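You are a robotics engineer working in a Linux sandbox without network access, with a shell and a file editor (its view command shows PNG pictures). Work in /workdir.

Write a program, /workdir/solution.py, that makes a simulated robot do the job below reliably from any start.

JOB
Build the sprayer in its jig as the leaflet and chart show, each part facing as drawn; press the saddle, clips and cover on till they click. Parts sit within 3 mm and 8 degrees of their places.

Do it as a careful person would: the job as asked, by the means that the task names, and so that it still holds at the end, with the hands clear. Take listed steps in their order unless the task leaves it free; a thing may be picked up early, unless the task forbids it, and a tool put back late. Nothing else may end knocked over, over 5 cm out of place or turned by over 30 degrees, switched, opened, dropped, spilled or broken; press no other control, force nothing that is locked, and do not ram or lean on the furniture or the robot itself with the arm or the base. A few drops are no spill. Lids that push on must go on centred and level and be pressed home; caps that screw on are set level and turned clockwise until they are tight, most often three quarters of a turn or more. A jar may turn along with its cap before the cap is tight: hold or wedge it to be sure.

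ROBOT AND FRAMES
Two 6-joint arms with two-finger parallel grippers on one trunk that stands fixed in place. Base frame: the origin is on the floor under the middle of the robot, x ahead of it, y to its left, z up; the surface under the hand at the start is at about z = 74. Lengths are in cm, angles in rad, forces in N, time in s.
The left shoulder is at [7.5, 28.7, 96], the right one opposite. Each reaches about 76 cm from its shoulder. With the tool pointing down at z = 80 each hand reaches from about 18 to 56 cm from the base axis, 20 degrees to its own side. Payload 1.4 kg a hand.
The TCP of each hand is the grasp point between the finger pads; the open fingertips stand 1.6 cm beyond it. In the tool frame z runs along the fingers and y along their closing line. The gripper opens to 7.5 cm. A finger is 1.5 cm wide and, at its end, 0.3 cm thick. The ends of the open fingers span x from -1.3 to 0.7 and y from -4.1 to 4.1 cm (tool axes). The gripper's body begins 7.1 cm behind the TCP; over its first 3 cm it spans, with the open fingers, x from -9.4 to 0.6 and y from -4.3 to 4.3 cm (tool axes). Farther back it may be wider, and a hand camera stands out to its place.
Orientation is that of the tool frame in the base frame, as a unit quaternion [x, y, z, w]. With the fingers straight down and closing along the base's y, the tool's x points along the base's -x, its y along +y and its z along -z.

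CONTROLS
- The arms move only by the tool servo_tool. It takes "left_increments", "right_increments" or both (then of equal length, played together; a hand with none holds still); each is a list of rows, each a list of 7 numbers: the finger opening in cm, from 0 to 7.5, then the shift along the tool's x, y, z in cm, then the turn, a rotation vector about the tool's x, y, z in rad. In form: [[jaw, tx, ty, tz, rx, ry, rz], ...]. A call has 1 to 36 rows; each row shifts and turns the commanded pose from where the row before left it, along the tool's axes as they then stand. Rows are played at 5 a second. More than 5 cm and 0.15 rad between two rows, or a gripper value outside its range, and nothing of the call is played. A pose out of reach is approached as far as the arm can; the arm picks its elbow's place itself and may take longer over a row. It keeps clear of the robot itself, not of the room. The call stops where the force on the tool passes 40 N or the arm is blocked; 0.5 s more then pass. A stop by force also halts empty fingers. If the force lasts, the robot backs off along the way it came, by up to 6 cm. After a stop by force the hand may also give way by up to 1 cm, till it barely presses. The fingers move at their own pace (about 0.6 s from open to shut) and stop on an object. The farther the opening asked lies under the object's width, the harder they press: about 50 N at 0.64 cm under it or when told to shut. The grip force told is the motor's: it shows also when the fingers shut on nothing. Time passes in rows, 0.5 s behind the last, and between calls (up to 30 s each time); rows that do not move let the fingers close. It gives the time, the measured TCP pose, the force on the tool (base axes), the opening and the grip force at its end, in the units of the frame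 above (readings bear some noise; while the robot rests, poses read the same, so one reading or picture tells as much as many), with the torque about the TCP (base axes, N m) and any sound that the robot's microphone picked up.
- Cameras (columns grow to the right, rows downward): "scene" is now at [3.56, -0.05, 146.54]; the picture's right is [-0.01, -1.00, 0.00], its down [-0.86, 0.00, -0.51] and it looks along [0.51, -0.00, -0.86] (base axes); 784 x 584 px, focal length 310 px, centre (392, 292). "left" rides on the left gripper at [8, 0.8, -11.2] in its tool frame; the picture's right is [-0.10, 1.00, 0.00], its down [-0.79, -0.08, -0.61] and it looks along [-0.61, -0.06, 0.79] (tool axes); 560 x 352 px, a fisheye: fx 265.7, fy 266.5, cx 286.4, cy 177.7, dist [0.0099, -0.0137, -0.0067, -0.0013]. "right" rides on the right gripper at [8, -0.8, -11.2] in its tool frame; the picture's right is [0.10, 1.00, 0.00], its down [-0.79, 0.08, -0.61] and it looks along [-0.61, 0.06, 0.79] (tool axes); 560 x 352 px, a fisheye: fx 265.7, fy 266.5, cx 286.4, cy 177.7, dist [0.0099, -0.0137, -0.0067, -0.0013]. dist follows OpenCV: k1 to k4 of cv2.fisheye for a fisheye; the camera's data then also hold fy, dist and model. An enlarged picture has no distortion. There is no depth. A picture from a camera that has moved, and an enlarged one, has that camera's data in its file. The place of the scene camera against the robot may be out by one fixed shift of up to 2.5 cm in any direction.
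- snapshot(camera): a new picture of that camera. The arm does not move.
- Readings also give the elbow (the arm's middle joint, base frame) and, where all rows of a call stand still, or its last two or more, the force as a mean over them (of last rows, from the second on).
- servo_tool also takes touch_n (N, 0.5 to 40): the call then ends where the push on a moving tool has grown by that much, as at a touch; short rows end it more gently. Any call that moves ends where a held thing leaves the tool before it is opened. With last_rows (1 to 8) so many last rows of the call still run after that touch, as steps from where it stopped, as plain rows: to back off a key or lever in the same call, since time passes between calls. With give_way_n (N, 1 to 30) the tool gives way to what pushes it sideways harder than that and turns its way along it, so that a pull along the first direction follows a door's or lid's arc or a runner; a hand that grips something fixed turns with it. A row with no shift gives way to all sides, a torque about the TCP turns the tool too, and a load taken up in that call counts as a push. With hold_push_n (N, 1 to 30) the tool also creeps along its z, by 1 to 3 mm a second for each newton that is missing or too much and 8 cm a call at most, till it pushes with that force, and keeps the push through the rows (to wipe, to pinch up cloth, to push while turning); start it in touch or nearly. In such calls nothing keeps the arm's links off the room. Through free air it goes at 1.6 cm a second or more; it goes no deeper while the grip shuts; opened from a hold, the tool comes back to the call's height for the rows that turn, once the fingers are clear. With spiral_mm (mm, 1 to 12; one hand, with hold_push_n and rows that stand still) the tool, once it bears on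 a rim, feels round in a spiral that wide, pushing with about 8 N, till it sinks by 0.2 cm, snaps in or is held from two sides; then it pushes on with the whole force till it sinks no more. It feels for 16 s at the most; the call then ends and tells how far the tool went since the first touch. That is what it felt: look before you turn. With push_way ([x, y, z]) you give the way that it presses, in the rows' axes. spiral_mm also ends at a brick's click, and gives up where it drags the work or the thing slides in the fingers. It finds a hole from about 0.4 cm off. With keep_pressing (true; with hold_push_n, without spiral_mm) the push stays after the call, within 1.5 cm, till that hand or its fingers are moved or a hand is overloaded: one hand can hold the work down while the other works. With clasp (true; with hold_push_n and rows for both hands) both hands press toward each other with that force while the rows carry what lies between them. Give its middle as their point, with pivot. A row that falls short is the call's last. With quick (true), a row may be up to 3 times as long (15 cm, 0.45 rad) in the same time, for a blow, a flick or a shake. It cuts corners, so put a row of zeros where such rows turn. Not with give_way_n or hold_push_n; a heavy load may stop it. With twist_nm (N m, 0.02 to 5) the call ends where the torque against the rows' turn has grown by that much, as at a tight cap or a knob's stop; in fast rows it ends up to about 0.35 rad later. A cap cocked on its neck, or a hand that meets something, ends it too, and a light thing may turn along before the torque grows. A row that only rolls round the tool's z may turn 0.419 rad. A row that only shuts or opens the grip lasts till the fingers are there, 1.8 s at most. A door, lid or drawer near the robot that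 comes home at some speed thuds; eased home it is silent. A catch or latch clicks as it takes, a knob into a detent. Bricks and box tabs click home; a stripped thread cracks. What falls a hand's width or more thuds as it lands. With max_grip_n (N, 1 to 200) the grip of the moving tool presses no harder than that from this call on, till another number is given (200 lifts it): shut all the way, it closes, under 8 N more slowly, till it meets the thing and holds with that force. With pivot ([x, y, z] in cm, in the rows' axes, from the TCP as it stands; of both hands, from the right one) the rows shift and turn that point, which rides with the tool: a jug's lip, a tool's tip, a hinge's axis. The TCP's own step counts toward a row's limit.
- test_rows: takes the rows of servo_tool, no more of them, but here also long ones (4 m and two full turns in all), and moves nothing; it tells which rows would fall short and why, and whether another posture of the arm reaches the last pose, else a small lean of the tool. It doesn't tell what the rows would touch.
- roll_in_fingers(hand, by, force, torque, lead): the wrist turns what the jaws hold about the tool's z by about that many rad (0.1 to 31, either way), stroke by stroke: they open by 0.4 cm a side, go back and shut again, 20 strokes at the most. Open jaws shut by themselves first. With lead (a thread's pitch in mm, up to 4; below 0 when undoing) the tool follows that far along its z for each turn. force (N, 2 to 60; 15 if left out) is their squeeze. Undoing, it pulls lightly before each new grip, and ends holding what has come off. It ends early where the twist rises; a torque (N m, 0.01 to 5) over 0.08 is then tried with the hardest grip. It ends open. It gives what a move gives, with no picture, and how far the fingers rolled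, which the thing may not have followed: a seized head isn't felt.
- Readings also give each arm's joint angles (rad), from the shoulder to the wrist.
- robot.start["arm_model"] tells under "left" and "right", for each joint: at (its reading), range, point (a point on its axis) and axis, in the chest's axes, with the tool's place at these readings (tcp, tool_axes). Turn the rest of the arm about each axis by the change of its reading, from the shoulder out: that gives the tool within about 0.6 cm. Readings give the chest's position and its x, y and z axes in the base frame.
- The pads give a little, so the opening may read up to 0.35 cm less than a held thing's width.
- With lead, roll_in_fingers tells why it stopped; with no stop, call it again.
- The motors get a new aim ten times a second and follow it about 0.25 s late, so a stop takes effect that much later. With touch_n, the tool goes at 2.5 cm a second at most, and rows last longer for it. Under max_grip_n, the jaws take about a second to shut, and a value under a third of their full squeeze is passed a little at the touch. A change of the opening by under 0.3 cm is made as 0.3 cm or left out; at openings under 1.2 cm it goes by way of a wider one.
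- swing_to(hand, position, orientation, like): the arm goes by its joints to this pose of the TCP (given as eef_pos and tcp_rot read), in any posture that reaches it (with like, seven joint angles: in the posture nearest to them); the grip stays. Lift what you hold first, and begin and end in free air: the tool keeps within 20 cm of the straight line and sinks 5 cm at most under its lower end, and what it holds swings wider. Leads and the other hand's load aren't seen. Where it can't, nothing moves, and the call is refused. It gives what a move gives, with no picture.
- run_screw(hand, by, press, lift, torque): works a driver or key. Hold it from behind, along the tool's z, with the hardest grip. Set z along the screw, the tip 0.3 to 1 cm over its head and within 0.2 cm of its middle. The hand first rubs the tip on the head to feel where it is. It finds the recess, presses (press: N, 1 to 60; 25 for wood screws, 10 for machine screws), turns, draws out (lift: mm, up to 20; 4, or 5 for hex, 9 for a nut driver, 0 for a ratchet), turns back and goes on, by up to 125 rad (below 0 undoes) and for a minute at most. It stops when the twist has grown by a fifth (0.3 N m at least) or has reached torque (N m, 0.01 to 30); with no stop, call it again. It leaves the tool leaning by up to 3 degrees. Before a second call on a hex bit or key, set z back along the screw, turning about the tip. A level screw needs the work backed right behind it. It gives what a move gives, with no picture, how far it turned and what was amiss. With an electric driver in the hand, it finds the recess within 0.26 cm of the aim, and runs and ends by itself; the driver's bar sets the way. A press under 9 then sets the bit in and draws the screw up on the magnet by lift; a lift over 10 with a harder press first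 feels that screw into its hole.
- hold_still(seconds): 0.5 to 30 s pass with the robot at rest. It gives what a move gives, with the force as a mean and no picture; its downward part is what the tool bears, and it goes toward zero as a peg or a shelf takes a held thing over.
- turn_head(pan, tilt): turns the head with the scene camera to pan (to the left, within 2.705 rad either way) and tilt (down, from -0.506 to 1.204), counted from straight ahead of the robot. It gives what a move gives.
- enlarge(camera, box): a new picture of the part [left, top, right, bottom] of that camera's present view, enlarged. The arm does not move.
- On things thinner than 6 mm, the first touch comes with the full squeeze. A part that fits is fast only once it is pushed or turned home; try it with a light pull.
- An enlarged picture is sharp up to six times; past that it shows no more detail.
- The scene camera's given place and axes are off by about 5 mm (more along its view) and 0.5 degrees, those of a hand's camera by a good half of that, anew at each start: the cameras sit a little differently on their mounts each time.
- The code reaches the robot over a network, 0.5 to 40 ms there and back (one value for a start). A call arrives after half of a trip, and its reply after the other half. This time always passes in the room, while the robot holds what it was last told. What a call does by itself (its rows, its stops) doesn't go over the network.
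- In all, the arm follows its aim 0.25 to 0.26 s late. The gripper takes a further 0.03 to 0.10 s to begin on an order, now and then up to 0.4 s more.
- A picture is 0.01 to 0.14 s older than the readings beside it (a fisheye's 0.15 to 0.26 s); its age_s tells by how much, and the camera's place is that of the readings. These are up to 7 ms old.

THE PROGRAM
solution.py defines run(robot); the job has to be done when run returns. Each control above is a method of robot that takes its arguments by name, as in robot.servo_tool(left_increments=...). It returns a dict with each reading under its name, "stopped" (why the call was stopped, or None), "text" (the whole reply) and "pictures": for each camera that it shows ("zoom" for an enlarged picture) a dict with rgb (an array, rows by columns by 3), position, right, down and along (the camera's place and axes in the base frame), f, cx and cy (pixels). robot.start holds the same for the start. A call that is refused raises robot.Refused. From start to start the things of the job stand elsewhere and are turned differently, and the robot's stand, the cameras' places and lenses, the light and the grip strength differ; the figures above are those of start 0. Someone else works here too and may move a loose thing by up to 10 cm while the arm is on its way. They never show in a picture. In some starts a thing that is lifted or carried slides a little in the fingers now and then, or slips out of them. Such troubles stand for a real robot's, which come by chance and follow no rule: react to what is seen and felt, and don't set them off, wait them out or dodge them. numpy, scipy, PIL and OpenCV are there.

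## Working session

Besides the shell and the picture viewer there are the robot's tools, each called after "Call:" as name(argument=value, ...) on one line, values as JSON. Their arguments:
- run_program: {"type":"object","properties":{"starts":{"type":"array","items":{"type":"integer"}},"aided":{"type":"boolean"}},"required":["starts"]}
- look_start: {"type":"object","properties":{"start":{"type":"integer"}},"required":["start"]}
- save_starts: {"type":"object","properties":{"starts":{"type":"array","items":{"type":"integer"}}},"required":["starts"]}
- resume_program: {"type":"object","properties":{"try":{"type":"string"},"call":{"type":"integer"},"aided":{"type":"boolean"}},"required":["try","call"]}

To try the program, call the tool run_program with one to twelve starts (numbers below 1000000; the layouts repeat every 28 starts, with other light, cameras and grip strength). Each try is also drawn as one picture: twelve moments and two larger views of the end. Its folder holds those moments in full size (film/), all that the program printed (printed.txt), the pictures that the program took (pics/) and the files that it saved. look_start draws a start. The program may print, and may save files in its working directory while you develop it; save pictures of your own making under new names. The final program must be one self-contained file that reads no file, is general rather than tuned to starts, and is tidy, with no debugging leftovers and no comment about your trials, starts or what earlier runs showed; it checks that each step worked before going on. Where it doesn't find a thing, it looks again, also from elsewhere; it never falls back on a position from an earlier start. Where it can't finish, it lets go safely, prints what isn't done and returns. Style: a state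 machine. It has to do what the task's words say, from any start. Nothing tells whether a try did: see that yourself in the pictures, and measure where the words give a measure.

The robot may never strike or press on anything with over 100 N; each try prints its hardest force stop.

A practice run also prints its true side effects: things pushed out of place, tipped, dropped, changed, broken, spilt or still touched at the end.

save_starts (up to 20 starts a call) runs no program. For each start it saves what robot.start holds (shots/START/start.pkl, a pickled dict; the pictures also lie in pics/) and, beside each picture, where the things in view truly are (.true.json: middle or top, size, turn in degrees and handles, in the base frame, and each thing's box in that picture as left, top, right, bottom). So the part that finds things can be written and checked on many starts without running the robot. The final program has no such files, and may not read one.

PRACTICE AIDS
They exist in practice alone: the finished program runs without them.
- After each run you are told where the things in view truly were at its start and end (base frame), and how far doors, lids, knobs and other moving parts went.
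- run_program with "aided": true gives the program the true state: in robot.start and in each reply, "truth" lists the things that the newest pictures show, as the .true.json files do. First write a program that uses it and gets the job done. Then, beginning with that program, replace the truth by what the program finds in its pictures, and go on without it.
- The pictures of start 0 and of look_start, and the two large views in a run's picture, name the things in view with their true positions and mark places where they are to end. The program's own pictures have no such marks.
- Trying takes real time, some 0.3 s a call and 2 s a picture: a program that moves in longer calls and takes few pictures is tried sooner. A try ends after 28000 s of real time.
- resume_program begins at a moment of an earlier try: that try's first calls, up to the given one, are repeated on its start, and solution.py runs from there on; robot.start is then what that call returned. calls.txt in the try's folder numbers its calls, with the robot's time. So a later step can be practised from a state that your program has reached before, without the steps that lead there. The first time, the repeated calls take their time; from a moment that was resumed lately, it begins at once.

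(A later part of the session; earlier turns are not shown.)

```bash
cd /workdir; cat src/b_solid.py src/c_fit.py
```

```text
# ---------------------------------------------------------------- solids

PAINTS = ['any', 'grey', 'silver', 'white', 'cream', 'black', 'red', 'orange', 'brass', 'yellow',
          'green', 'teal', 'blue', 'navy', 'purple', 'table', 'hand']
PAINT = {name: i for i, name in enumerate(PAINTS)}


class Piece:
    """A convex solid between two rings of corners; its edges are rounded by bevel."""

    def __init__(self, ring0, ring1, paint, bevel=0.0, sharp=True):
        a, b = np.asarray(ring0, float), np.asarray(ring1, float)
        n = len(a)
        self.corners = np.vstack([a, b])
        self.paint, self.bevel, self.sharp = PAINT[paint], bevel, sharp
        self.middle = self.corners.mean(0)
        self.radius = np.linalg.norm(self.corners - self.middle, axis=1).max()
        i = np.arange(n)
        j = (i + 1) % n
        caps = [np.cross(r - r.mean(0), r[j] - r.mean(0)).sum(0) for r in (a, b)]
        normals = unit(np.vstack([np.cross(b[j] - a, b - a[j]), caps]))
        on_face = np.vstack([(a + a[j] + b + b[j]) / 4, a.mean(0), b.mean(0)])
        normals *= np.sign(((on_face - self.middle) * normals).sum(1))[:, None]
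        self.normals, self.offsets = normals, (on_face * normals).sum(1)
        self.ends = np.r_[np.c_[i, j], np.c_[i, j] + n, np.c_[i, i + n]]
        self.faces = np.r_[np.c_[i, np.full(n, n)], np.c_[i, np.full(n, n + 1)], np.c_[i, (i - 1) % n]]


def ring(outline, axis, level):
    outline = np.asarray(outline, float)
    return np.insert(outline, axis, level, axis=1)


def prism(outline, axis, lo, hi, paint, bevel=0.0, sharp=True):
    """The outline, given in the two other coordinates, drawn out along an axis."""
    return Piece(ring(outline, axis, lo), ring(outline, axis, hi), paint, bevel, sharp)


def rectangle(u, v):
    return [(u[0], v[0]), (u[1], v[0]), (u[1], v[1]), (u[0], v[1])]


def box(x, y, z, paint, bevel=0.0, sharp=True):
    return prism(rectangle(x, y), 2, z[0], z[1], paint, bevel, sharp)


def circle(radius, at=(0, 0), sides=24):
    a = (np.arange(sides) + 0.5) * 2 * np.pi / sides
    return np.c_[np.cos(a), np.sin(a)] * radius * (1 + 3.3 / sides ** 2) + at


def rod(radius, axis, lo, hi, paint, at=(0, 0), bevel=0.0, sides=24):
    return prism(circle(radius, at, sides), axis, lo, hi, paint, bevel)


def about(middle, half):
    return middle - half, middle + half


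class Solid:
    """A rigid set of convex pieces."""

    def __init__(self, pieces):
        self.pieces = pieces
        self.corners = np.vstack([p.corners for p in pieces])
        self.lo, self.hi = self.corners.min(0), self.corners.max(0)
        self.middle = (self.lo + self.hi) / 2
        self.radius = np.linalg.norm(self.corners - self.middle, axis=1).max()
        self.middles = np.array([p.middle for p in pieces])
        self.radii = np.array([p.radius for p in pieces])
        self.paints = np.array([p.paint for p in pieces])
        self.piece_lo = np.array([p.corners.min(0) for p in pieces])
        self.piece_hi = np.array([p.corners.max(0) for p in pieces])
        self.edges = np.vstack([p.corners[p.ends] for p in pieces])
        self.edge_normals = np.vstack([p.normals[p.faces] for p in pieces])
        self.edge_piece = np.concatenate([np.full(len(p.ends), i) for i, p in enumerate(pieces)])
        self.edge_bevel = np.array([p.bevel for p in pieces])[self.edge_piece]
        self.edge_sharp = np.array([p.sharp for p in pieces])[self.edge_piece]
        self.edge_smooth = (self.edge_normals[:, 0] * self.edge_normals[:, 1]).sum(1) > 0.85

    def cast(self, T, origin, rays, hits):
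        """Lowers hits (distance, paint, normal) where unit rays meet this solid sooner."""
        o = apply(inv(T), origin)
        local = rays @ T[:3, :3]
        to = self.middles - o
        reach = np.sqrt(np.maximum((to ** 2).sum(1) - self.radii ** 2, 0))
        reach[reach == 0] = -1e9
        near = to @ local.T > reach[:, None]
        for k in np.flatnonzero(near.any(1)):
            piece, rows = self.pieces[k], np.flatnonzero(near[k])
            slope = local[rows] @ piece.normals.T
            t = (piece.offsets - piece.normals @ o) / np.where(np.abs(slope) < 1e-12, 1e-12, slope)
            entering = np.where(slope < 0, t, -1e9)
            enter, leave = entering.max(1), np.where(slope >= 0, t, 1e9).min(1)
            met = (enter < leave) & (enter > 0) & (enter < hits[0][rows])
            rows = rows[met]
            hits[0][rows], hits[1][rows] = enter[met], piece.paint
            hits[2][rows] = piece.normals[entering[met].argmax(1)] @ T[:3, :3].T

    def clearance(self, points, cap):
        """Distance of local points from this solid, negative inside, at most cap."""
        out = np.full(len(points), float(cap))
        rows = np.flatnonzero(((points > self.lo - cap) & (points < self.hi + cap)).all(1))
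        if not len(rows):
            return out
        points = points[rows]
        near = ((self.piece_hi > points.min(0) - cap) & (self.piece_lo < points.max(0) + cap)).all(1)
        best = out[rows]
        for k in np.flatnonzero(near):
            piece = self.pieces[k]
            best = np.minimum(best, (points @ piece.normals.T - piece.offsets).max(1))
        out[rows] = best
        return out


def cast(things, origin, rays):
    """Distance, paint and normal of what each ray meets first among (solid, pose) pairs."""
    hits = np.full(len(rays), 1e6), np.zeros(len(rays), int), np.zeros((len(rays), 3))
    for solid, T in things:
        solid.cast(T, origin, rays, hits)
    return hits


# ---------------------------------------------------------------- pictures and model fitting

# Colour of each paint as (log red/green, log blue/green) once grey is balanced, and its tolerance.
HUES = {'red': (1.35, -0.05, 0.30), 'orange': (0.52, -1.0, 0.26), 'brass': (0.26, -1.15, 0.26),
        'yellow': (0.22, -1.2, 0.22), 'green': (-0.80, -0.65, 0.30), 'teal': (-1.0, -0.04, 0.30),
        'blue': (-0.55, 0.56, 0.26), 'navy': (-0.30, 0.72, 0.24), 'purple': (0.31, 0.62, 0.26),
        'table': (-0.36, 0.37, 0.26)}


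def chroma(colours):
    c = np.log(np.maximum(colours, 0) + 0.025)
    return c[..., 0] - c[..., 1], c[..., 2] - c[..., 1]


def likeness(colours, paint):
    """How well balanced colours, scaled to a table brightness of 0.3, fit a paint (0 to 1)."""
    name = PAINTS[paint]
    u, v = chroma(colours)
    strength = np.hypot(u, v)
    if name in HUES:
        u0, v0, tolerance = HUES[name]
        off = np.arctan2(u * v0 - v * u0, u * u0 + v * v0)
        share = strength / math.hypot(u0, v0)
        return np.exp(-0.5 * (off / tolerance) ** 2) * np.clip((share - 0.2) / 0.25, 0, 1)
    if name == 'any':
        return np.ones(u.shape, np.float32)
    light = colours.mean(-1)
    plain = np.exp(-0.5 * (strength / (0.45 if name == 'silver' else 0.25)) ** 2)
    if name in ('black', 'hand'):
        return plain * np.clip((0.46 - light) / 0.2, 0, 1)
    if name in ('white', 'cream'):
        return plain * np.clip((light - 0.2) / 0.15, 0, 1)
    return plain


class View:
    """An undistorted picture, colour balanced, with its camera's pose."""

    def __init__(self, picture, gain=(1, 1, 1)):
        axes = np.stack([picture[k] for k in ('right', 'down', 'along')], 1)
        u, _, v = np.linalg.svd(axes)
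        self.T = pose(u @ v, picture['position'])
        self.f, self.centre = picture['f'], np.array([picture['cx'], picture['cy']]) - 0.5
        self.rgb = picture['rgb'].astype(np.float32) * (np.float32(gain) / 255)
        self.size = np.array(self.rgb.shape[1::-1])
        self.blurred = {}
        self.others = []

    def smooth(self, sigma):
        if sigma not in self.blurred:
            self.blurred[sigma] = cv2.GaussianBlur(self.rgb, (0, 0), sigma)
        return self.blurred[sigma]

    def project(self, points):
        c = apply(inv(self.T), points)
        return self.centre + self.f * c[..., :2] / np.maximum(c[..., 2:], 1e-3)

    def rays(self, pixels):
        d = (np.asarray(pixels, float) - self.centre) / self.f
        return unit(np.concatenate([d, np.ones(d.shape[:-1] + (1,))], -1)) @ self.T[:3, :3].T

    def on_level(self, pixels, z):
        rays, eye = self.rays(pixels), self.T[:3, 3]
        return eye + rays * ((z - eye[2]) / rays[..., 2:])

    def scale(self, point):
        """Pixels per cm at a point."""
        return self.f / max(1.0, (point - self.T[:3, 3]) @ self.T[:3, 2])

    def shows(self, pixels, margin=3):
        return ((pixels > margin) & (pixels < self.size - 1 - margin)).all(-1)

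    def colours(self, pixels, sigma=0.6):
        flat = pixels.reshape(len(pixels), -1, 2).astype(np.float32)
        out = cv2.remap(self.smooth(sigma), flat[..., 0], flat[..., 1], cv2.INTER_LINEAR,
                        borderMode=cv2.BORDER_REPLICATE)
        return out.reshape(pixels.shape[:-1] + (3,))


Edges = namedtuple('Edges', 'points pixels normals paints contrast weights index along')


def visible_edges(solid, T, view, step=5.0, most=900):
    """Points on the solid's edges that the view should show, with what lies on both sides."""
    eye = view.T[:3, 3]
    ends, normals = apply(T, solid.edges), solid.edge_normals @ T[:3, :3].T
    facing = (normals * (eye - ends.mean(1))[:, None]).sum(2) > 0
    outline = facing[:, 0] ^ facing[:, 1]
    ahead = ((ends - eye) @ view.T[:3, 2] > 1.5).all(1)
    flat = view.project(ends)
    inside = ((flat.max(1) > 0) & (flat.min(1) < view.size)).all(1)
    crease = facing.all(1) & ~solid.edge_smooth & (solid.edge_bevel < 0.12)
    index = np.flatnonzero((outline | crease) & ahead & inside & solid.edge_sharp)
    length = np.minimum(np.linalg.norm(flat[index, 1] - flat[index, 0], axis=1), 900)
    step = max(step, length.sum() / (3 * most))
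    counts = np.diff(np.floor(np.r_[0, np.cumsum(length / step)]).astype(int))
    first = np.repeat(np.cumsum(counts) - counts, counts)
    along = (np.arange(counts.sum()) - first + 0.5) / np.repeat(counts, counts)
    index = np.repeat(index, counts)
    run = ends[index, 1] - ends[index, 0]
    sharp = ends[index, 0] + along[:, None] * run
    pixels = view.project(sharp)
    tangent = unit(view.project(sharp + 0.01 * unit(run)) - pixels)
    across = np.c_[tangent[:, 1], -tangent[:, 0]]
    pair = normals[index]
    outward = unit(np.cross(run, sharp - eye))
    outward *= np.where((outward * pair.sum(1)).sum(1) < 0, -1, 1)[:, None]
    outward = np.where(outline[index, None], outward, unit(pair.sum(1)))
    core = pair.sum(1) / np.maximum(1 + (pair[:, 0] * pair[:, 1]).sum(1), 0.3)[:, None]
    points = sharp + solid.edge_bevel[index, None] * (outward - core)
    rounded = solid.edge_bevel[index] / np.linalg.norm(run, axis=1)
    keep = view.shows(pixels) & ((np.minimum(along, 1 - along) > rounded) | (rounded > 0.15))
    rows = np.flatnonzero(keep)
    n = len(rows)
    probes = np.vstack([pixels[rows] + s * across[rows] for s in (0, -1.3, 1.3)])
    depth, paint, normal = cast([(solid, T)] + view.others, eye, view.rays(probes))
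    depth, paint, normal = depth.reshape(3, n), paint.reshape(3, n), normal.reshape(3, n, 3)
    distance = np.linalg.norm(sharp[rows] - eye, axis=1)
    differs = (paint[1] != paint[2]) | ((normal[1] * normal[2]).sum(1) < 0.85) | (
        np.abs(depth[1] - depth[2]) > 0.7)
    hand = (paint[1:] == PAINT['hand']) & (depth[1:] < distance) & (solid.paints[0] != PAINT['hand'])
    seen = (depth[0] > distance - 0.04) & differs & ~hand.any(0)
    height = eye[2] + depth[1:] * view.rays(pixels[rows])[:, 2]
    contrast = normal[2, :, 2] - normal[1, :, 2] + np.clip(0.5 * (height[1] - height[0]), -0.6, 0.6)
    contrast = np.where(paint[1] == paint[2], contrast, 0)
    weights = np.where(paint[1] == paint[2], np.clip(np.abs(contrast), 0.15, 0.8), 1.0)
    chosen = np.flatnonzero(seen)
    if len(chosen) > most:
        chosen = chosen[np.linspace(0, len(chosen) - 1, most).astype(int)]
    rows = rows[chosen]
    return Edges(points[rows], view.project(points[rows]), across[rows], paint[1:, chosen].T,
                 contrast[chosen], weights[chosen], index[rows], along[rows])


def edge_evidence(view, edges, reach):
    """Offsets across each edge point at which the picture has a fitting edge, and their strength."""
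    stride = max(1.0, reach / 14)
    offsets = np.arange(-reach - 2 * stride, reach + 2.1 * stride, stride)
    tangent = np.c_[-edges.normals[:, 1], edges.normals[:, 0]]
    line = edges.pixels[:, None] + offsets[:, None] * edges.normals[:, None]
    sigma = 0.6 * round(stride)
    colours = sum(view.colours(line + s * tangent[:, None], sigma) for s in (-1.5, 0, 1.5)) / 3
    change = colours[:, 2:] - colours[:, :-2]
    slope = np.linalg.norm(change, axis=2)
    left, mid, right = slope[:, :-2], slope[:, 1:-1], slope[:, 2:]
    peak = (mid >= left) & (mid > right)
    places = offsets[2:-2] + stride * peak * 0.5 * (left - right) / np.minimum(left - 2 * mid + right, -1e-6)
    floor = 0.025 + 0.09 * colours[:, 2:-2].mean(2)
    strength = peak * mid ** 2 / (mid ** 2 + floor ** 2)
    sides = colours[:, :-4], colours[:, 4:]
    for side in (0, 1):
        for paint in set(edges.paints[:, side]) - {PAINT['any']}:
            rows = np.flatnonzero(edges.paints[:, side] == paint)
            strength[rows] *= 0.1 + 0.9 * likeness(sides[side][rows], paint)
            if PAINTS[paint] in HUES or PAINTS[paint] == 'black':
                rows = rows[edges.paints[rows, 1 - side] == PAINT['any']]
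                strength[rows] *= 1 - 0.7 * likeness(sides[1 - side][rows], paint)
    brighter = np.sign(change[:, 1:-1].sum(2))
    wrong = brighter * edges.contrast[:, None] < -0.25
    return places, np.where(wrong, 0.25, 1) * strength * view.shows(line[:, 2:-2], 1)


def edge_jacobian(view, edges, pivot):
    """Pixels that each edge point moves across its edge for a twist about the pivot."""
    c = apply(inv(view.T), edges.points)
    n = edges.normals
    pull = np.c_[n, -(n * c[:, :2]).sum(1) / c[:, 2]] * (view.f / c[:, 2:]) @ view.T[:3, :3].T
    return np.c_[pull, np.cross(edges.points - pivot, pull)]


def matched(places, strength, expected, sigma):
    """Soft choice among each point's candidates: the weight of the match and its offset."""
    share = strength * np.exp(-0.5 * ((places - expected[:, None]) / sigma) ** 2)
    total = share.sum(1)
    return total / (total + 0.12), (share * places).sum(1) / (total + 1e-9), total


def best_shift(view, edges, reach):
    """The shift of the picture, within reach pixels, that lays most edge points on edges."""
    stride = max(1, round(reach / 22))
    rows = np.linspace(0, len(edges.pixels) - 1, min(350, len(edges.pixels))).astype(int)
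    part = Edges(*(a[rows] for a in edges))
    grid = np.arange(-reach, reach + 0.1, stride)
    shifts = np.stack(np.meshgrid(grid, grid), -1).reshape(-1, 2)
    gap = 0.8 * stride + 0.8
    score = np.zeros(len(shifts))
    for paints in {tuple(p) for p in part.paints}:
        k = np.flatnonzero((part.paints == paints).all(1))
        at = part.pixels[k, None] + shifts
        a, b = (view.colours(at + s * part.normals[k, None], 0.6 * stride) for s in (-gap, gap))
        slope = ((a - b) ** 2).sum(2)
        fit = slope / (slope + (0.04 + 0.07 * (a + b).mean(2)) ** 2)
        fit *= (0.1 + 0.9 * likeness(a, paints[0])) * (0.1 + 0.9 * likeness(b, paints[1]))
        fit *= np.where(np.sign((b - a).sum(2)) * part.contrast[k, None] < -0.25, 0.25, 1)
        score += part.weights[k] @ np.where(view.shows(at, 0), fit, 0.15)
    score *= 1 - 0.15 * (shifts ** 2).sum(1) / reach ** 2
    return shifts[score.argmax()]


Fit = namedtuple('Fit', 'T info score count')


def fit_pose(solid, T, views, info, reach=0.4, pivot=None, search=0.0, mean=None, most=900):
    """The solid's pose that best fits the views.

    info is the information matrix, about the pivot, of the expected pose (mean, else T).
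    reach and search are how far, in cm, edges are looked for and the whole is shifted first.
    """
    mean = T if mean is None else mean
    pivot = apply(T, solid.middle) if pivot is None else pivot
    if search:
        view = views[0]
        edges = visible_edges(solid, T, view, most=most)
        if len(edges.pixels) > 8:
            scale = view.scale(edges.points.mean(0))
            shift = best_shift(view, edges, search * scale) / scale
            T = shifted(T, view.T[:3, :2] @ shift)
    total, score, count = info, 0.0, 0
    for span in (reach, reach / 2, reach / 4, 0):
        sets = []
        for view in views:
            edges = visible_edges(solid, T, view, most=most)
            if len(edges.pixels):
                pixels = max(3.0, span * view.scale(edges.points.mean(0)))
                sets.append((edges.weights, edge_jacobian(view, edges, pivot), pixels,
                             *edge_evidence(view, edges, pixels)))
        if not sets:
            return Fit(T, info, 0.0, 0)
        off = twist_between(mean, T, pivot)
        twist = np.zeros(6)
        for share in (0.6, 0.5, 0.42, 0.35, 0.3, 0.27, 0.27):
            total, pull, hit, count = info.copy(), -info @ off, 0.0, 0.0
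            for weights, J, pixels, places, strength in sets:
                sigma = max(0.8, share * pixels)
                sure, offset, _ = matched(places, strength, J @ twist, sigma)
                w = weights * sure / (4 * sigma ** 2) * min(1, 200 / len(J))
                total += J.T @ (w[:, None] * J)
                pull += J.T @ (w * offset)
                hit += weights @ np.minimum(1, 1.6 * matched(places, strength, J @ twist, 1.3)[2])
                count += weights.sum()
            twist = np.linalg.solve(total, pull)
        T, score = moved(T, twist, pivot), hit / count
    return Fit(T, total, score, count)
```

```bash
cd /workdir; cat dev/kin.py dev/xlib.py dev/lib.py dev/util.py dev/mk.sh
```

```text
import numpy as np, math
from scipy.spatial.transform import Rotation as Rot
np.set_printoptions(precision=3,suppress=True,linewidth=170)
def pose(R=None,p=None):
    T=np.eye(4)
    if R is not None: T[:3,:3]=R
    if p is not None: T[:3,3]=p
    return T
def rx(a): c,s=math.cos(a),math.sin(a); return np.array([[1,0,0],[0,c,-s],[0,s,c]])
def ry(a): c,s=math.cos(a),math.sin(a); return np.array([[c,0,s],[0,1,0],[-s,0,c]])
def rz(a): c,s=math.cos(a),math.sin(a); return np.array([[c,-s,0],[s,c,0],[0,0,1]])
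def inv(T):
    o=np.eye(4);o[:3,:3]=T[:3,:3].T;o[:3,3]=-T[:3,:3].T@T[:3,3];return o
DOWN=np.diag([-1.,1,-1])
SIDE={'left':1,'right':-1}
LO=np.array([-2.58309,-1.53589,0.03491,-1.53589,0.03491,-2.05949]);HI=np.array([3.01942,2.05949,3.05433,1.53589,3.10669,2.05949])
UP,FORE,BEND=26.4,math.hypot(24.5,6),math.atan2(6,24.5)
def fk(h,q):
    s=SIDE[h]
    R1=rz(-s*q[0]);p=np.array([6,30*s,96.])+R1@[2,0,0]
    R=R1@ry(q[1]);p=p+R@[0,0,UP]
    R=R@ry(q[2]-np.pi/2);p=p+R@[24.5,0,6]
    R=R@ry(q[3]-np.pi/2);p=p+R@[0,0,-7.4]
    R=R@rx(s*(q[4]-np.pi/2))@rz(s*q[5])
    return pose(R@DOWN,p+R@[-4.4,0,-16.63])
def ik(h,T):
    s=SIDE[h];R=T[:3,:3]@DOWN
    W=T[:3,3]-R@[-4.4,0,-16.63]-[6,30*s,96]
    a=math.atan2(W[1],W[0]);M=rz(-a)@R
    b=math.asin(-M[1,2]);pitch=math.atan2(M[0,2],M[2,2]);c=math.atan2(M[1,0],M[1,1])
    r=math.hypot(W[0],W[1])-2+7.4*math.sin(pitch);z=W[2]+7.4*math.cos(pitch)
    d=math.hypot(r,z);slack=UP+FORE-d
    k=math.acos(np.clip((d*d-UP*UP-FORE*FORE)/(2*UP*FORE),-1,1))
    q2=math.atan2(r,z)-math.atan2(FORE*math.sin(k),UP+FORE*math.cos(k));q3=k+BEND
    q=np.array([-s*a,q2,q3,pitch+np.pi-q2-q3,np.pi/2+s*b,s*c])
    return q,slack,min((q-LO).min(),(HI-q).min())
if __name__=='__main__':
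    import pickle
    for s in range(0,20,3):
        d=pickle.load(open(f'../shots/{s}/start.pkl','rb'))
        for h in SIDE:
            q=np.array(d[h+'_joint angles'])[[0,1,3,4,5,6]]
            T=fk(h,q);print(T[:3,3]-d[h+'_eef_pos'],(Rot.from_matrix(T[:3,:3])*Rot.from_quat(d[h+'_tcp_rot']).inv()).as_rotvec(),np.abs(ik(h,T)[0]-q).max())
import json,time
class X:
    def __init__(s,robot):
        s.robot=robot;s.r=robot.start;s.n=0;s.log=[];s.np=0
        s.cmd={h:s.read(h) for h in SIDE};s.jaw={h:s.r[h+'_finger_gap'] if s.r[h+'_finger_gap']<7.4 else 7.5 for h in SIDE}
    def read(s,h): return pose(Rot.from_quat(s.r[h+'_tcp_rot']).as_matrix(),s.r[h+'_eef_pos'])
    def call(s,name,tag=None,**k):
        r=getattr(s.robot,name)(**k);s.n+=1
        if 'left_eef_pos' in r:s.r=r
        pics={c:{a:np.asarray(b).tolist() for a,b in p.items() if a!='rgb'} for c,p in r.get('pictures',{}).items()}
        s.log.append(dict(n=s.n,name=name,tag=tag,pics=pics,cmd={h:s.cmd[h].tolist() for h in SIDE},**{a:b for a,b in s.r.items() if a not in('pictures','arm_model','truth')},truth=r.get('truth')))
        json.dump(s.log,open('log.json','w'))
        return r
    def play(s,h,Ts,pad=0,quiet=False,**k):
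        rows=[];A=s.cmd[h]
        for B in Ts:
            D=inv(A)@B;rows.append([s.jaw[h],*D[:3,3],*Rot.from_matrix(D[:3,:3]).as_rotvec()]);A=B
        rows+=[[s.jaw[h],0,0,0,0,0,0]]*pad
        T=s.cmd[h]=A.copy()
        for i in range(0,len(rows),36):
            r=s.call('servo_tool',**{h+'_increments':[[float(x) for x in q] for q in rows[i:i+36]]},**k)
        e=inv(T)@s.read(h)
        if not quiet or r['stopped']: print(s.n,h,'t',r['t'],'cmd',T[:3,3].round(2),'err',(s.read(h)[:3,3]-T[:3,3]).round(2),np.degrees(Rot.from_matrix(e[:3,:3]).as_rotvec()).round(1),'F',r[h+'_contact_force'],'gap',r[h+'_finger_gap'],'slack %.1f %.2f'%ik(h,T)[1:],r['stopped'])
        return r
    def go(s,h,T,jaw=None,v=3,w=.14,lift=0,**k):
        if jaw is not None:s.jaw[h]=jaw
        assert ok(h,T),(T,ik(h,T))
        A=s.cmd[h];qa,qb=ik(h,A)[0],ik(h,T)[0];n=1
        while True:
            Ts=[]
            for i in range(1,n+1):
                f=i/n;B=fk(h,qa+(qb-qa)*f);B[2,3]=max(B[2,3],A[2,3]*(1-f)+T[2,3]*f+lift*math.sin(np.pi*f));Ts.append(B)
            Ts[-1]=T
            D=[inv(a)@b for a,b in zip([A]+Ts,Ts)]
            if all(np.linalg.norm(d[:3,3])<v and Rot.from_matrix(d[:3,:3]).magnitude()<w for d in D):break
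            n+=1
        return s.play(h,Ts,**k)
    def zoom(s,cam,u,v,k,tag=None):
        W,H=(784,584)
        w,hh=W/k/2,H/k/2;u=min(max(u,w),W-w);v=min(max(v,hh),H-hh)
        r=s.call('enlarge',tag,camera=cam,box=[int(u-w),int(v-hh),int(u+w),int(v+hh)]);return r['pictures']['zoom']
    def zoom_at(s,cam,P,k,tag=None):
        """k: scene zoom factor, or for hand cameras the width of the view in cm at P"""
        if cam=='scene':
            if not hasattr(s,'sc'): s.sc=s.call('snapshot',camera='scene')['pictures']['scene']
            p=s.sc;d=np.array(P)-p['position']
            return s.zoom(cam,p['cx']+p['f']*d@p['right']/(d@p['along']),p['cy']+p['f']*d@p['down']/(d@p['along']),k,tag)
        c=(inv(s.read(cam)@CAM(cam))@[*P,1])[:3];w=k/c[2]/2
        def fish(x,y):
            r=math.hypot(x,y)+1e-9;th=math.atan(r);return 286.4+265.7*th*x/r,177.7+266.5*th*y/r
        x,y=c[0]/c[2],c[1]/c[2]
        (u0,v0),(u1,v1)=fish(x-w,y),fish(x+w,y);v=min(max((v0+v1)/2,10),342)
        return s.call('enlarge',tag,camera=cam,box=[int(max(u0,0)),int(v-10),int(min(u1,560)),int(v+10)])['pictures']['zoom']
def ok(h,T):
    q,a,b=ik(h,T);return a>.15 and b>.02
def CAM(h):
    s=SIDE[h];r=np.array([-.098*s,.995,0]);a=np.array([-.609,-.06*s,.791])
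    return pose(np.stack([r,np.cross(a,r),a],1),[8,.8*s,-11.18])
def tool(p,yaw=0,tilt=0,side=0,az=None):
    yaw,tilt,side=np.radians([yaw,tilt,side]);az=yaw if az is None else np.radians(az)
    return pose(rz(az)@ry(-tilt)@rx(side)@rz(yaw-az)@DOWN,p)
def at(P,off,yaw,tilt,side=0,az=None):
    T=tool([0,0,0],yaw,tilt,side,az);T[:3,3]=np.array(P)-T[:3,:3]@off;return T
import glob as _g
for _f in sorted(_g.glob('/workdir/src/[a-z]_*.py')):
    exec(compile(open(_f).read(),_f,'exec'))
from util import load,save,sheet,runpics
import json,pickle,time
np.set_printoptions(precision=3,suppress=True,linewidth=170)
def draw(view,things,k=1,col=(255,0,0),img=None,gain=1):
    im=cv2.resize(np.clip(view.rgb*255*gain,0,255).astype(np.uint8),None,fx=k,fy=k,interpolation=cv2.INTER_CUBIC) if img is None else img
    for s,T in things:
        e=visible_edges(s,T,view,step=2.5/k,most=9000)
        for p in e.pixels:
            u,v=np.round((p+.5)*k-.5).astype(int)
            if 0<=u<im.shape[1] and 0<=v<im.shape[0]: im[v,u]=col
    return im
def bundle(build,par,free,obs,reaches=(.3,.2,.12,.08,.05,.04),psig=.3,verbose=True,others=None):
    """obs: list of [view,T,info,Tmean]; refines poses and model parameters"""
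    p0=dict(par);free=list(free);m=len(free)
    for reach in reaches:
        S=build(par);dE=np.stack([(build({**par,k:par[k]+1e-3}).edges-S.edges)/1e-3 for k in free]) if m else np.zeros((0,)+S.edges.shape)
        sets=[]
        for o in obs:
            v,T=o[0],o[1];e=visible_edges(S,T,v,step=3,most=2500)
            if len(e.pixels)<5: sets.append(None);continue
            piv=apply(T,S.middle);J=edge_jacobian(v,e,piv)
            d=dE[:,e.index,0]*(1-e.along[:,None])+dE[:,e.index,1]*e.along[:,None]
            Jp=np.einsum('knj,nj->nk',d@T[:3,:3].T,J[:,:3])
            px=max(3,reach*v.scale(e.points.mean(0)))
            sets.append((e,np.c_[J,Jp],px,piv,*edge_evidence(v,e,px)))
        n=6*len(obs)+m;x=np.zeros(n)
        for share in (.6,.5,.42,.35,.3,.27,.27):
            H=np.eye(n)*1e-6;g=np.zeros(n);sc=[]
            H[n-m:,n-m:]+=np.eye(m)/psig**2;g[n-m:]-=np.array([par[k]-p0[k] for k in free])/psig**2
            for i,s in enumerate(sets):
                if s is None: sc.append(0);continue
                e,J,px,piv,pl,st=s;ix=np.r_[6*i:6*i+6,n-m:n];sg=max(.8,share*px)
                su,of,tot=matched(pl,st,J@x[ix],sg);w=e.weights*su/(4*sg*sg)
                H[np.ix_(ix,ix)]+=J.T@(w[:,None]*J);g[ix]+=J.T@(w*of)
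                H[6*i:6*i+6,6*i:6*i+6]+=obs[i][2];g[6*i:6*i+6]-=obs[i][2]@twist_between(obs[i][3],obs[i][1],piv)
                sc.append(e.weights@np.minimum(1,1.6*matched(pl,st,J@x[ix],1.3)[2])/e.weights.sum())
            x=np.linalg.solve(H,g)
        for i,s in enumerate(sets):
            if s: obs[i][1]=moved(obs[i][1],x[6*i:6*i+6],s[3])
        for k,dx in zip(free,x[n-m:]): par[k]+=dx
    sd=np.sqrt(np.diag(np.linalg.inv(H)))[n-m:]
    if verbose:
        print('scores',np.round(sc,2));print(', '.join('%s=%.3f%s'%(k,par[k],'' if s<.02 else '(%.2f)'%s) for k,s in zip(free,sd)))
    return par
def autogain(rgb):
    c=cv2.blur(rgb,(5,5))[::4,::4].reshape(-1,3).astype(np.float32)/255
    u,v=chroma(c);m=(v-u>.4)&(v-u<1.0)&(np.abs(u+v)<.3)
    if m.sum()<50: return np.ones(3)
    return np.ones(3)*np.clip(.3/np.median(c[m].mean(1)),.6,1.5)
def V(f):
    p=load(f);return View(p,autogain(p['rgb']))
import json,numpy as np,cv2
from PIL import Image
def load(path):
    path=path.replace('.png','')
    d=json.load(open(path+'.json'))
    for k in('position','right','down','along','dist'):
        if k in d:d[k]=np.array(d[k])
    d['rgb']=np.array(Image.open(path+'.png').convert('RGB'))
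    return d
def camT(p):
    R=np.stack([p['right'],p['down'],p['along']],1);u,s,v=np.linalg.svd(R)
    T=np.eye(4);T[:3,:3]=u@v;T[:3,3]=p['position'];return T
def proj(p,P):
    T=camT(p);c=(np.asarray(P,float)-T[:3,3])@T[:3,:3]
    return np.stack([p['cx']+p['f']*c[...,0]/c[...,2],p['cy']+p.get('fy',p['f'])*c[...,1]/c[...,2]],-1)
def ortho(p,x0,x1,y0,y1,z,ppc):
    xs=np.arange(x1,x0,-1/ppc);ys=np.arange(y1,y0,-1/ppc)
    P=np.stack([*np.meshgrid(xs,ys,indexing='ij'),np.full((len(xs),len(ys)),z)],-1)
    uv=proj(p,P).astype(np.float32)
    return cv2.remap(p['rgb'],uv[...,0],uv[...,1],cv2.INTER_LINEAR)
def save(a,n='/tmp/a.png'): Image.fromarray(a).save(n)
import glob
def runpics(run):
    """pictures of a run with the log entry that made each"""
    L=[e for e in json.load(open(f'/workdir/runs/{run}/log.json')) if e['pics']]
    fs=[f for f in sorted(glob.glob(f'/workdir/runs/{run}/pics/*.png')) if '/000_' not in f]
    assert len(L)==len(fs),(len(L),len(fs))
    return list(zip(fs,L))
def sheet(ims,cols,name='/tmp/a.png',labels=None):
    h=max(i.shape[0] for i in ims);w=max(i.shape[1] for i in ims);rows=-(-len(ims)//cols)
    o=np.zeros((rows*h,cols*w,3),np.uint8)
    for k,i in enumerate(ims):
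        y,x=(k//cols)*h,(k%cols)*w;o[y:y+i.shape[0],x:x+i.shape[1]]=i
        if labels: cv2.putText(o,str(labels[k]),(x+3,y+16),0,.55,(255,255,0),1,cv2.LINE_AA)
    save(o,name)
#!/bin/bash
cd /workdir/dev
(sed '/^if __name__/,$d' kin.py; cat xlib.py; cat $1) > ../solution.py
```

```bash
cd /workdir; cat dev/m_shell.py dev/m_jig.py dev/m_parts.py
```

```text
from lib import *
def rounded(x,y,r,n=4):
    pts=[]
    for k,(cx,cy) in enumerate([(x[1]-r,y[1]-r),(x[0]+r,y[1]-r),(x[0]+r,y[0]+r),(x[1]-r,y[0]+r)]):
        for i in range(n+1):
            a=(k+i/n)*np.pi/2;pts.append((cx+r*math.cos(a),cy+r*math.sin(a)))
    return np.array(pts)
def wall(outer,inner,z):
    n=len(outer)
    return [prism([outer[i],outer[(i+1)%n],inner[(i+1)%n],inner[i]],2,z[0],z[1],'grey') for i in range(n)]
def guide(axis,mid,half,t,span,floor,top,cw,ch):
    """pair of chamfered walls facing each other across axis"""
    out=[]
    for s in(-1,1):
        a=mid+s*half
        out.append(prism([(a,floor),(a+s*t,floor),(a+s*t,top),(a+s*cw,top),(a,top-ch)],1-axis,span[0],span[1],'grey'))
    return out
SH=dict(bo=3.0,bi=2.72,bo2=3.25,e0=11.1,e1=10.7,s0=-.2,s1=9.4,hx=-9.25,hy0=.25,hy1=9.35,hr=1.5,w=.3,wx0=-7.25,wx1=1.25,wy0=1.75,wy1=5.75,wr=1.0,hf=-1.6,hb=-1.9,pt=1.3,pt2=1.2,pr=.28,
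 p1x=8.1,p1y=10.0,p2x=3.85,p3x=7.93,p3y=1.22,p4x=8.0,p4y=-9.78,p5x=3.95,p6x=2.0,p6y=8.35,p7y=.95,p8x=-8.15,p8y=8.35,p9y=1.35,ky=-6.0,kr=1.5,kx0=2.1,kx1=2.85,kz=0.,
 t=.3,cw=.18,ch=.3,rw=.2,st=.2,scw=.12,sw=.6,
 m1=8.3,m2=5.12,mh=1.35,mb=-1.3,mt=-.1,mc=6.72,ml=2.15,ms=-.5,
 u1=3.27,u2=1.87,uh=1.35,ub=-1.3,ut=-.1,uc=2.07,ul=1.8,us=-.5,
 f1=-1.17,f2=-3.37,fh=.95,fb=-.9,ft=-.1,fc=-2.27,fl=1.65,fs=-.3,
 v1=-5.22,v2=-6.72,vh=.95,vb=-1.0,vt=-.1,vc=-5.97,vl=1.15,vs=-.3,
 j1=-9.12,jh=.85,jb=-.8,jt=-.1,jc=-9.53,jl=.85,js=-.3,
 ly=-7.92,lh=.12,lt=-.5,ll=1.73,l1=1.4,lb=-1.6,ls=-.5,lt2=.22,lsw=.35,
 cy=7.55,c1=-.37,c2=-6.17,chh=.95,cb=-.9,ct=-.1,cc=-3.27,cl=3.3,cs=-.3,
 k1=-1.76,k2=-4.77,kh=.63,ka=.95,kb=1.4,kl=-.6,kt=-.1,kt2=.25,
 sy=6.72,sh=.63,sa=1.4,sb=1.85,sl=-.5,stp=0.,
 wx=2.17,wh=.33,wa=5.03,wb=3.07,wt=-.3,wc=4.07,wl=1.43,ws=-.3,wbb=-1.2,
 gy=.82,ga=.17,gb=-6.22,gc=-3.02,gl=3.53,gt=-.5,gs=-.5,
 rx=-8.09,ra=6.45,rb=3.05,rc=4.75,rl=2.03,rt=-.5,rs=-.5)
def shell(p):
    g=type('g',(),p);L=[];B=-2.3
    for s in(-1,1):
        L+=[box(sorted((6+s*g.bi,6+s*g.bo)),(-g.e0,g.e0),(-.5,0),'grey'),box(sorted((6+s*g.bo,6+s*g.bo2)),(g.s0,g.s1),(-.5,0),'grey'),
            prism([(6-g.bi,0),(6+g.bi,0),(8.5,-1.2),(7.2,-2.2),(4.8,-2.2),(3.5,-1.2)],1,*sorted((s*g.e1,s*g.e0)),'grey')]
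    for i in range(8):
        a,b=i*np.pi/8,(i+1)*np.pi/8
        L.append(prism([(6+r*math.cos(t),-.45-(r-1.05)*math.sin(t)) for r,t in((2.72,a),(2.98,a),(2.98,b),(2.72,b))],1,-11.1,11.1,'grey',sharp=False))
    o=rounded((g.hx,2.68+g.w),(g.hy0,g.hy1),g.hr)
    L+=wall(o,rounded((g.hx+g.w,2.68),(g.hy0+g.w,g.hy1-g.w),g.hr-g.w),(g.hf,0))
    for y in((g.hy0,g.hy0+g.w),(g.hy1-g.w,g.hy1)):L.append(box((1.4,2.9),y,(g.hf,0),'grey'))
    for y,sg in((g.hy0+g.w,1),(g.hy1-g.w,-1)):L.append(prism([(2.9,y),(1.9,y),(2.9,y+sg*1.0)],2,g.hf,0,'grey',sharp=False))
    wi=rounded((g.wx0,g.wx1),(g.wy0,g.wy1),g.wr)
    L+=wall(rounded((g.wx0-g.w,g.wx1+g.w),(g.wy0-g.w,g.wy1+g.w),g.wr+g.w),wi,(g.hb,0))
    for x,y in[((-8.7,2.8),(5.9,9.1)),((-8.7,2.8),(.5,1.6)),((-8.9,-7.4),(1,8.5)),((1.4,2.9),(.5,9))]: L.append(box(x,y,(g.hb,g.hf),'grey',sharp=False))
    for at in[(g.p1x,g.p1y),(g.p2x,g.p1y),(g.p3x,g.p3y),(g.p4x,g.p4y),(g.p5x,g.p4y),(g.p6x,g.p6y),(g.p6x,g.p7y),(g.p8x,g.p8y),(g.p8x,g.p9y)]:
        L.append(rod(g.pr,2,-1.8,g.pt if at[0]>3 else g.pt2,'grey',at,sides=12))
    L.append(rod(g.kr,0,g.kx0,g.kx1,'grey',(g.ky,g.kz),bevel=.1))
    def cradle(axis,mid,ribs,h,b,t,c,l,s,th=g.t,sw=g.sw,fl=B):
        for r in ribs:
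            L.extend(guide(axis,mid,h,th,about(r,g.rw),fl,t,g.cw,g.ch))
            a=[about(mid,h),about(r,g.rw)];L.append(box(a[axis],a[1-axis],(fl,b),'grey'))
        L.extend(guide(1-axis,c,l,g.st,about(mid,sw),fl,s,g.scw,g.ch))
    cradle(0,6,(g.m1,g.m2),g.mh,g.mb,g.mt,g.mc,g.ml,g.ms)
    cradle(0,6,(g.u1,g.u2),g.uh,g.ub,g.ut,g.uc,g.ul,g.us)
    cradle(0,6,(g.f1,g.f2),g.fh,g.fb,g.ft,g.fc,g.fl,g.fs)
    cradle(0,6,(g.v1,g.v2),g.vh,g.vb,g.vt,g.vc,g.vl,g.vs)
    cradle(0,6,(g.j1,),g.jh,g.jb,g.jt,g.jc,g.jl,g.js)
    cradle(1,g.ly,(6-g.l1,6+g.l1),g.lh,g.lb,g.lt,6,g.ll,g.ls,g.lt2,g.lsw)
    cradle(1,g.cy,(g.c1,g.c2),g.chh,g.cb,g.ct,g.cc,g.cl,g.cs,fl=g.hf)
    cradle(0,g.wx,(g.wa,g.wb),g.wh,g.wbb,g.wt,g.wc,g.wl,g.ws,g.lt2,.55,g.hf)
    cradle(1,g.gy,(g.ga,g.gb),g.lh,-1.4,g.gt,g.gc,g.gl,g.gs,g.lt2,g.lsw,g.hf)
    cradle(0,g.rx,(g.ra,g.rb),g.lh,-1.4,g.rt,g.rc,g.rl,g.rs,g.lt2,g.lsw,g.hf)
    for s in(-1,1):
        for k in(g.k1,g.k2):
            y=sorted((g.cy+s*g.ka,g.cy+s*g.kb));L+=guide(0,k,g.kh,g.kt2,y,g.hf,g.kt,g.cw,g.ch)+[box(about(k,g.kh),y,(g.hf,g.kl),'grey')]
        x=sorted((6+s*g.sa,6+s*g.sb));L+=guide(1,g.sy,g.sh,g.kt2,x,B,g.stp,g.cw,g.ch)+[box(x,about(g.sy,g.sh),(B,g.sl),'grey')]
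    return Solid(L)
TABLE=Solid([box((-100,200),(-200,200),(70,74),'table',sharp=False)])
from m_shell import *
import kin
exec(open('xlib.py').read().replace('def tool(','def xtool(').split('def ok(')[1].join(['def ok(',''])) if 0 else None
def readT(e,h): return pose(Rotation.from_quat(e[h+'_tcp_rot']).as_matrix(),e[h+'_eef_pos'])
FG=dict(z0=1.6,z1=-.9,z2=-4.,z3=-7.1,a0=-.42,a1=-2.0,a2=-4.2,a3=-9.,b0=.55,b1=.6,b2=.6,b3=.6,t0=.27,t1=.55,t2=1.4,t3=2.4,i0=0.,i1=0.,i2=0.1,i3=.2,u2=.9,u3=1.2)
def fingers(p,gap):
    L=[]
    for s in(-1,1):
        R=[[(p['a%d'%k],s*(gap/2+p['i%d'%k]),p['z%d'%k]),(p['b%d'%k],s*(gap/2+p['i%d'%k]),p['z%d'%k]),(p['b%d'%k],s*(gap/2+p['t%d'%k]),p['z%d'%k]),(p['a%d'%k],s*(gap/2+p['t%d'%k]),p['z%d'%k])] for k in range(4)]
        L+=[Piece(R[k],R[k+1],'hand',bevel=.06) for k in range(3)]
    return Solid(L)
JG=dict(px=11.5,py=13.1,t=1.3,h=2.6,cw=.45,ch=.6,ax=9.4,a0=5.1,a1=8.1,bx=9.2,b0=-10.3,b1=-8.3,cx=2.8,dy=9.5,ey=.1,d0=-5.1,d1=-1.1,fx=-9.4,f0=3.1,f1=6.7,s0=-9.,s1=-8,s2=1.1,s3=8.7,sh=1.,q0=4.9,q1=7.2,qa=8.6,qb=1.5,qc=-9.3,qh=.3,qh2=.15,qw=.5,ox=0.,oy=0.)
def jig(p):
    g=type('g',(),p);L=[box(about(g.ox,g.px),about(g.oy,g.py),(-1,0),'grey',bevel=.1)]
    def blk(axis,a,s,span):
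        L.append(prism([(a,0),(a+s*g.t,0),(a+s*g.t,g.h),(a+s*g.cw,g.h),(a,g.h-g.ch)],1-axis,*span,'blue'))
    blk(0,g.ax,1,(g.a0,g.a1));blk(0,g.bx,1,(g.b0,g.b1));blk(0,g.cx,-1,(g.b0,g.b1));blk(1,g.dy,1,(g.d0,g.d1));blk(1,g.ey,-1,(g.d0,g.d1));blk(0,g.fx,-1,(g.f0,g.f1))
    L+=[box((g.s0,g.s1),(g.s2,g.s3),(0,g.sh),'blue'),box((g.q0,g.q1),about(g.qa,g.qw),(0,g.qh),'blue'),box((g.q0,g.q1),about(g.qb,2*g.qw),(0,g.qh2),'blue'),box((g.q0,g.q1),about(g.qc,g.qw),(0,g.qh),'blue')]
    return Solid(L)
if __name__=='__main__':
    P=runpics('008_start0');S=jig(JG);obs=[];meta=[]
    T0=pose(None,[53.5,-4,75]);F=fingers(FG,7.5)
    v=V(P[1][0]);f=fit_pose(S,T0,[v],spread(1,.01),reach=.6,search=2);print(f.score,f.T[:3,3]);obs.append([v,f.T,spread(3,.02),T0]);meta.append(None)
    n=0
    for fn,e in P:
        if e['tag']!='jig':continue
        h='left' if n<16 else 'right';n+=1
        v=V(fn);H=readT(e,h);v.others=[(F,H)];piv=H[:3,3]
        f=fit_pose(S,T0,[v],spread(1,.07),reach=.8,pivot=piv,search=2.5)
        f=fit_pose(S,f.T,[v],spread(1,.07),reach=.5,pivot=piv,mean=T0)
        obs.append([v,f.T,spread(3,.3),T0]);meta.append((h,e))
    par=dict(JG)
    bundle(jig,par,[k for k in par if k not in('ax','fx','dy','ey')]+['ax','dy'],obs,reaches=(.5,.4,.3,.2,.1,.07),psig=.3)
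    pickle.dump((par,obs,meta),open('/tmp/jig.pkl','wb'))
    S=jig(par)
    for o,m in zip(obs[1:],meta[1:]):
        H=readT(m[1],m[0]);tw=twist_between(o[1],T0,H[:3,3]);print(m[0],H[:3,3].round(0),np.round(m[1][m[0]+'_joint angles'],1),tw[:3].round(2),(tw[3:]/DEG).round(1))
from m_jig import *
def G(p): return type('g',(),p)
def motor(p):
    g=G(p);return Solid([rod(g.r,1,-g.l,g.b,'silver',bevel=.06),rod(g.r,1,g.b,g.l,'red',bevel=.06),rod(g.sr,1,-g.sl,-g.l,'brass',bevel=.04,sides=16)])
def pump(p):
    g=G(p);z=g.h+.005
    return Solid([box(about(0,g.w),(g.b,g.l),about(0,g.h),'black',bevel=.15),box(about(0,g.w),(-g.l,g.b),about(0,g.h),'cream',bevel=.15),rod(g.sr,1,-g.sl,-g.l,'cream',(0,g.sz),bevel=.04,sides=16),
      box(about(0,g.aw),(g.a1,g.a0),(g.h,z),'white'),prism([(-g.ah,g.a1),(g.ah,g.a1),(0,g.a2)],2,g.h,z,'white')])
def filt(p):
    g=G(p);y=[-g.l,-g.a,-g.b,g.b,g.a,g.l]
    return Solid([rod(g.r,1,y[i],y[i+1],'white' if i%2 else 'orange',bevel=.08 if i in(0,4) else 0) for i in range(5)])
def valve(p):
    g=G(p);return Solid([box(about(0,g.w),about(0,g.l),about(0,g.h),'green',bevel=.13),rod(g.sr,0,-g.sl,-g.w,'green',(0,g.sz),bevel=.05,sides=16)])
def jet(p):
    g=G(p);return Solid([rod(g.r,1,-g.l,g.l,'brass',bevel=.08),Piece(ring(circle(g.a,sides=16),1,-g.l),ring(circle(g.b,sides=16),1,-g.n),'black')])
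def lamp(p):
    g=G(p);return Solid([box(about(0,g.w),about(0,g.t),about(0,g.h),'navy')]+[box(about(g.r*math.cos(k*np.pi/3),g.a),(-g.d,-g.t),about(g.z+g.r*math.sin(k*np.pi/3),g.b),'cream',bevel=.03) for k in range(6)])
def cell(p):
    g=G(p);return Solid([rod(g.r,0,-g.l,g.b,'purple',bevel=.06),rod(g.r,0,g.b,g.c,'red'),rod(g.r,0,g.c,g.l,'purple',bevel=.06)])
def switch(p):
    g=G(p);return Solid([box(about(0,g.t),about(0,g.l),about(0,g.h),'black',bevel=.06),box(about(0,g.a),about(0,g.b),(g.h,g.z),'red',bevel=.05)])
def control(p):
    g=G(p);return Solid([box(about(0,g.l),about(0,g.t),about(0,g.h),'green'),box((g.a0,g.a1),(g.t,g.ad),(g.az0,g.az1),'black',bevel=.02),box((g.b0,g.b1),(g.t,g.bd),(g.bz0,g.bz1),'silver',bevel=.03),box((g.c0,g.c1),(g.t,g.cd),(g.cz0,g.cz1),'cream',bevel=.02)])
def charge(p):
    g=G(p);return Solid([box(about(0,g.t),about(0,g.l),about(0,g.h),'red'),box((-g.ad,-g.t),about(0,g.a),(g.az0,g.az1),'silver',bevel=.03),box((-g.bd,-g.t),(g.b0,g.b1),(g.bz0,g.bz1),'black')])
def arch(axis,paint):
    def f(p):
        g=G(p);L=[prism(rectangle(about(0,g.o),(g.h-g.t,g.h)),1-axis,-g.w,g.w,paint,bevel=.02)]
        for s in(-1,1):L.append(prism([(s*g.o,g.h-g.t),(s*g.o,-g.h),(s*(g.i+g.cw),-g.h),(s*g.i,g.ch-g.h),(s*g.i,g.h-g.t)],1-axis,-g.w,g.w,paint))
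        return Solid(L)
    return f
PM={'pump motor':(motor,dict(r=1.33,l=2.1,b=1.4,sr=.35,sl=2.72),'l'),
'water pump':(pump,dict(w=1.3,h=1.3,l=1.75,b=-.75,sr=.3,sl=2.25,sz=0.,aw=.2,a0=1.4,a1=.4,ah=.55,a2=-.45),'l'),
'inline filter':(filt,dict(r=.9,l=1.6,a=1.35,b=1.05),'l'),
'inlet valve':(valve,dict(w=.9,l=1.1,h=1.05,sr=.35,sl=2.4,sz=.4),'l'),
'brass jet':(jet,dict(r=.8,l=.8,a=.5,b=.25,n=1.1),'l'),
'lamp board':(lamp,dict(w=1.7,t=.08,h=1.6,r=.75,a=.2,b=.15,d=.28,z=0.),'w'),
'battery cell':(cell,dict(r=.9,l=3.25,b=2.0,c=3.15),'l'),
'trigger switch':(switch,dict(t=.32,l=1.4,h=1.0,a=.2,b=.3,z=1.25),'l'),
'control board':(control,dict(l=3.5,t=.08,h=1.3,a0=.6,a1=1.8,ad=.3,az0=-.3,az1=.5,b0=-1.35,b1=-.65,bd=.38,bz0=-.2,bz1=.4,c0=-2.35,c1=-1.85,cd=.38,cz0=-.4,cz1=.4),'l'),
'charging board':(charge,dict(t=.08,l=2.,h=1.3,ad=.4,a=.45,az0=-.2,az1=.4,bd=.2,b0=.85,b1=1.25,bz0=.1,bz1=.5),'l'),
'motor saddle':(arch(0,'yellow'),dict(o=1.8,h=1.,t=.25,w=.6,i=1.42,cw=.15,ch=.25),'o'),
'cell clip':(arch(1,'teal'),dict(o=1.35,h=.85,t=.25,w=.6,i=.96,cw=.15,ch=.25),'o')}
if __name__=='__main__':
    P=runpics('007_start17');tr={}
    for t in P[0][1]['truth']: tr.setdefault(t['name'],t)
    F=fingers(FG,7.5);out={};ims=[]
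    for n,(b,par,fix) in PM.items():
        S=b(par);t=tr[n];R0=rz((t['yaw']+90)*DEG);Rs=[R0]
        if n=='motor saddle':Rs=[R0@rx(np.pi/2),R0@rx(-np.pi/2)]
        if n=='cell clip':Rs=[R0@ry(np.pi/2),R0@ry(-np.pi/2)]
        obs=[]
        for fn,e in P:
            if e['tag']!=n:continue
            h='left' if t['centre'][1]>0 else 'right';v=V(fn);H=readT(e,h);v.others=[(F,H)];best=None
            for R in Rs:
                T0=pose(R,t['centre']-R@S.middle)
                f=fit_pose(S,T0,[v],spread(.6,.06),reach=.35,search=2)
                if best is None or f.score>best.score:best=f
            obs.append([v,best.T,spread(2,.1),best.T])
        print(n);par=dict(par)
        bundle(b,par,[k for k in par if k!=fix],obs,reaches=(.25,.15,.1,.05,.05),psig=.15)
        out[n]=(par,obs)
        for o in obs[1:3]:
            c=o[0].project(o[1][:3,3]).astype(int).clip(190,370);im=draw(o[0],[(b(par),o[1])]);ims.append(cv2.resize(im[c[1]-190:c[1]+190,c[0]-190:c[0]+190],(280,280),interpolation=cv2.INTER_AREA))
    pickle.dump(out,open('/tmp/parts.pkl','wb'));sheet(ims,6)
```

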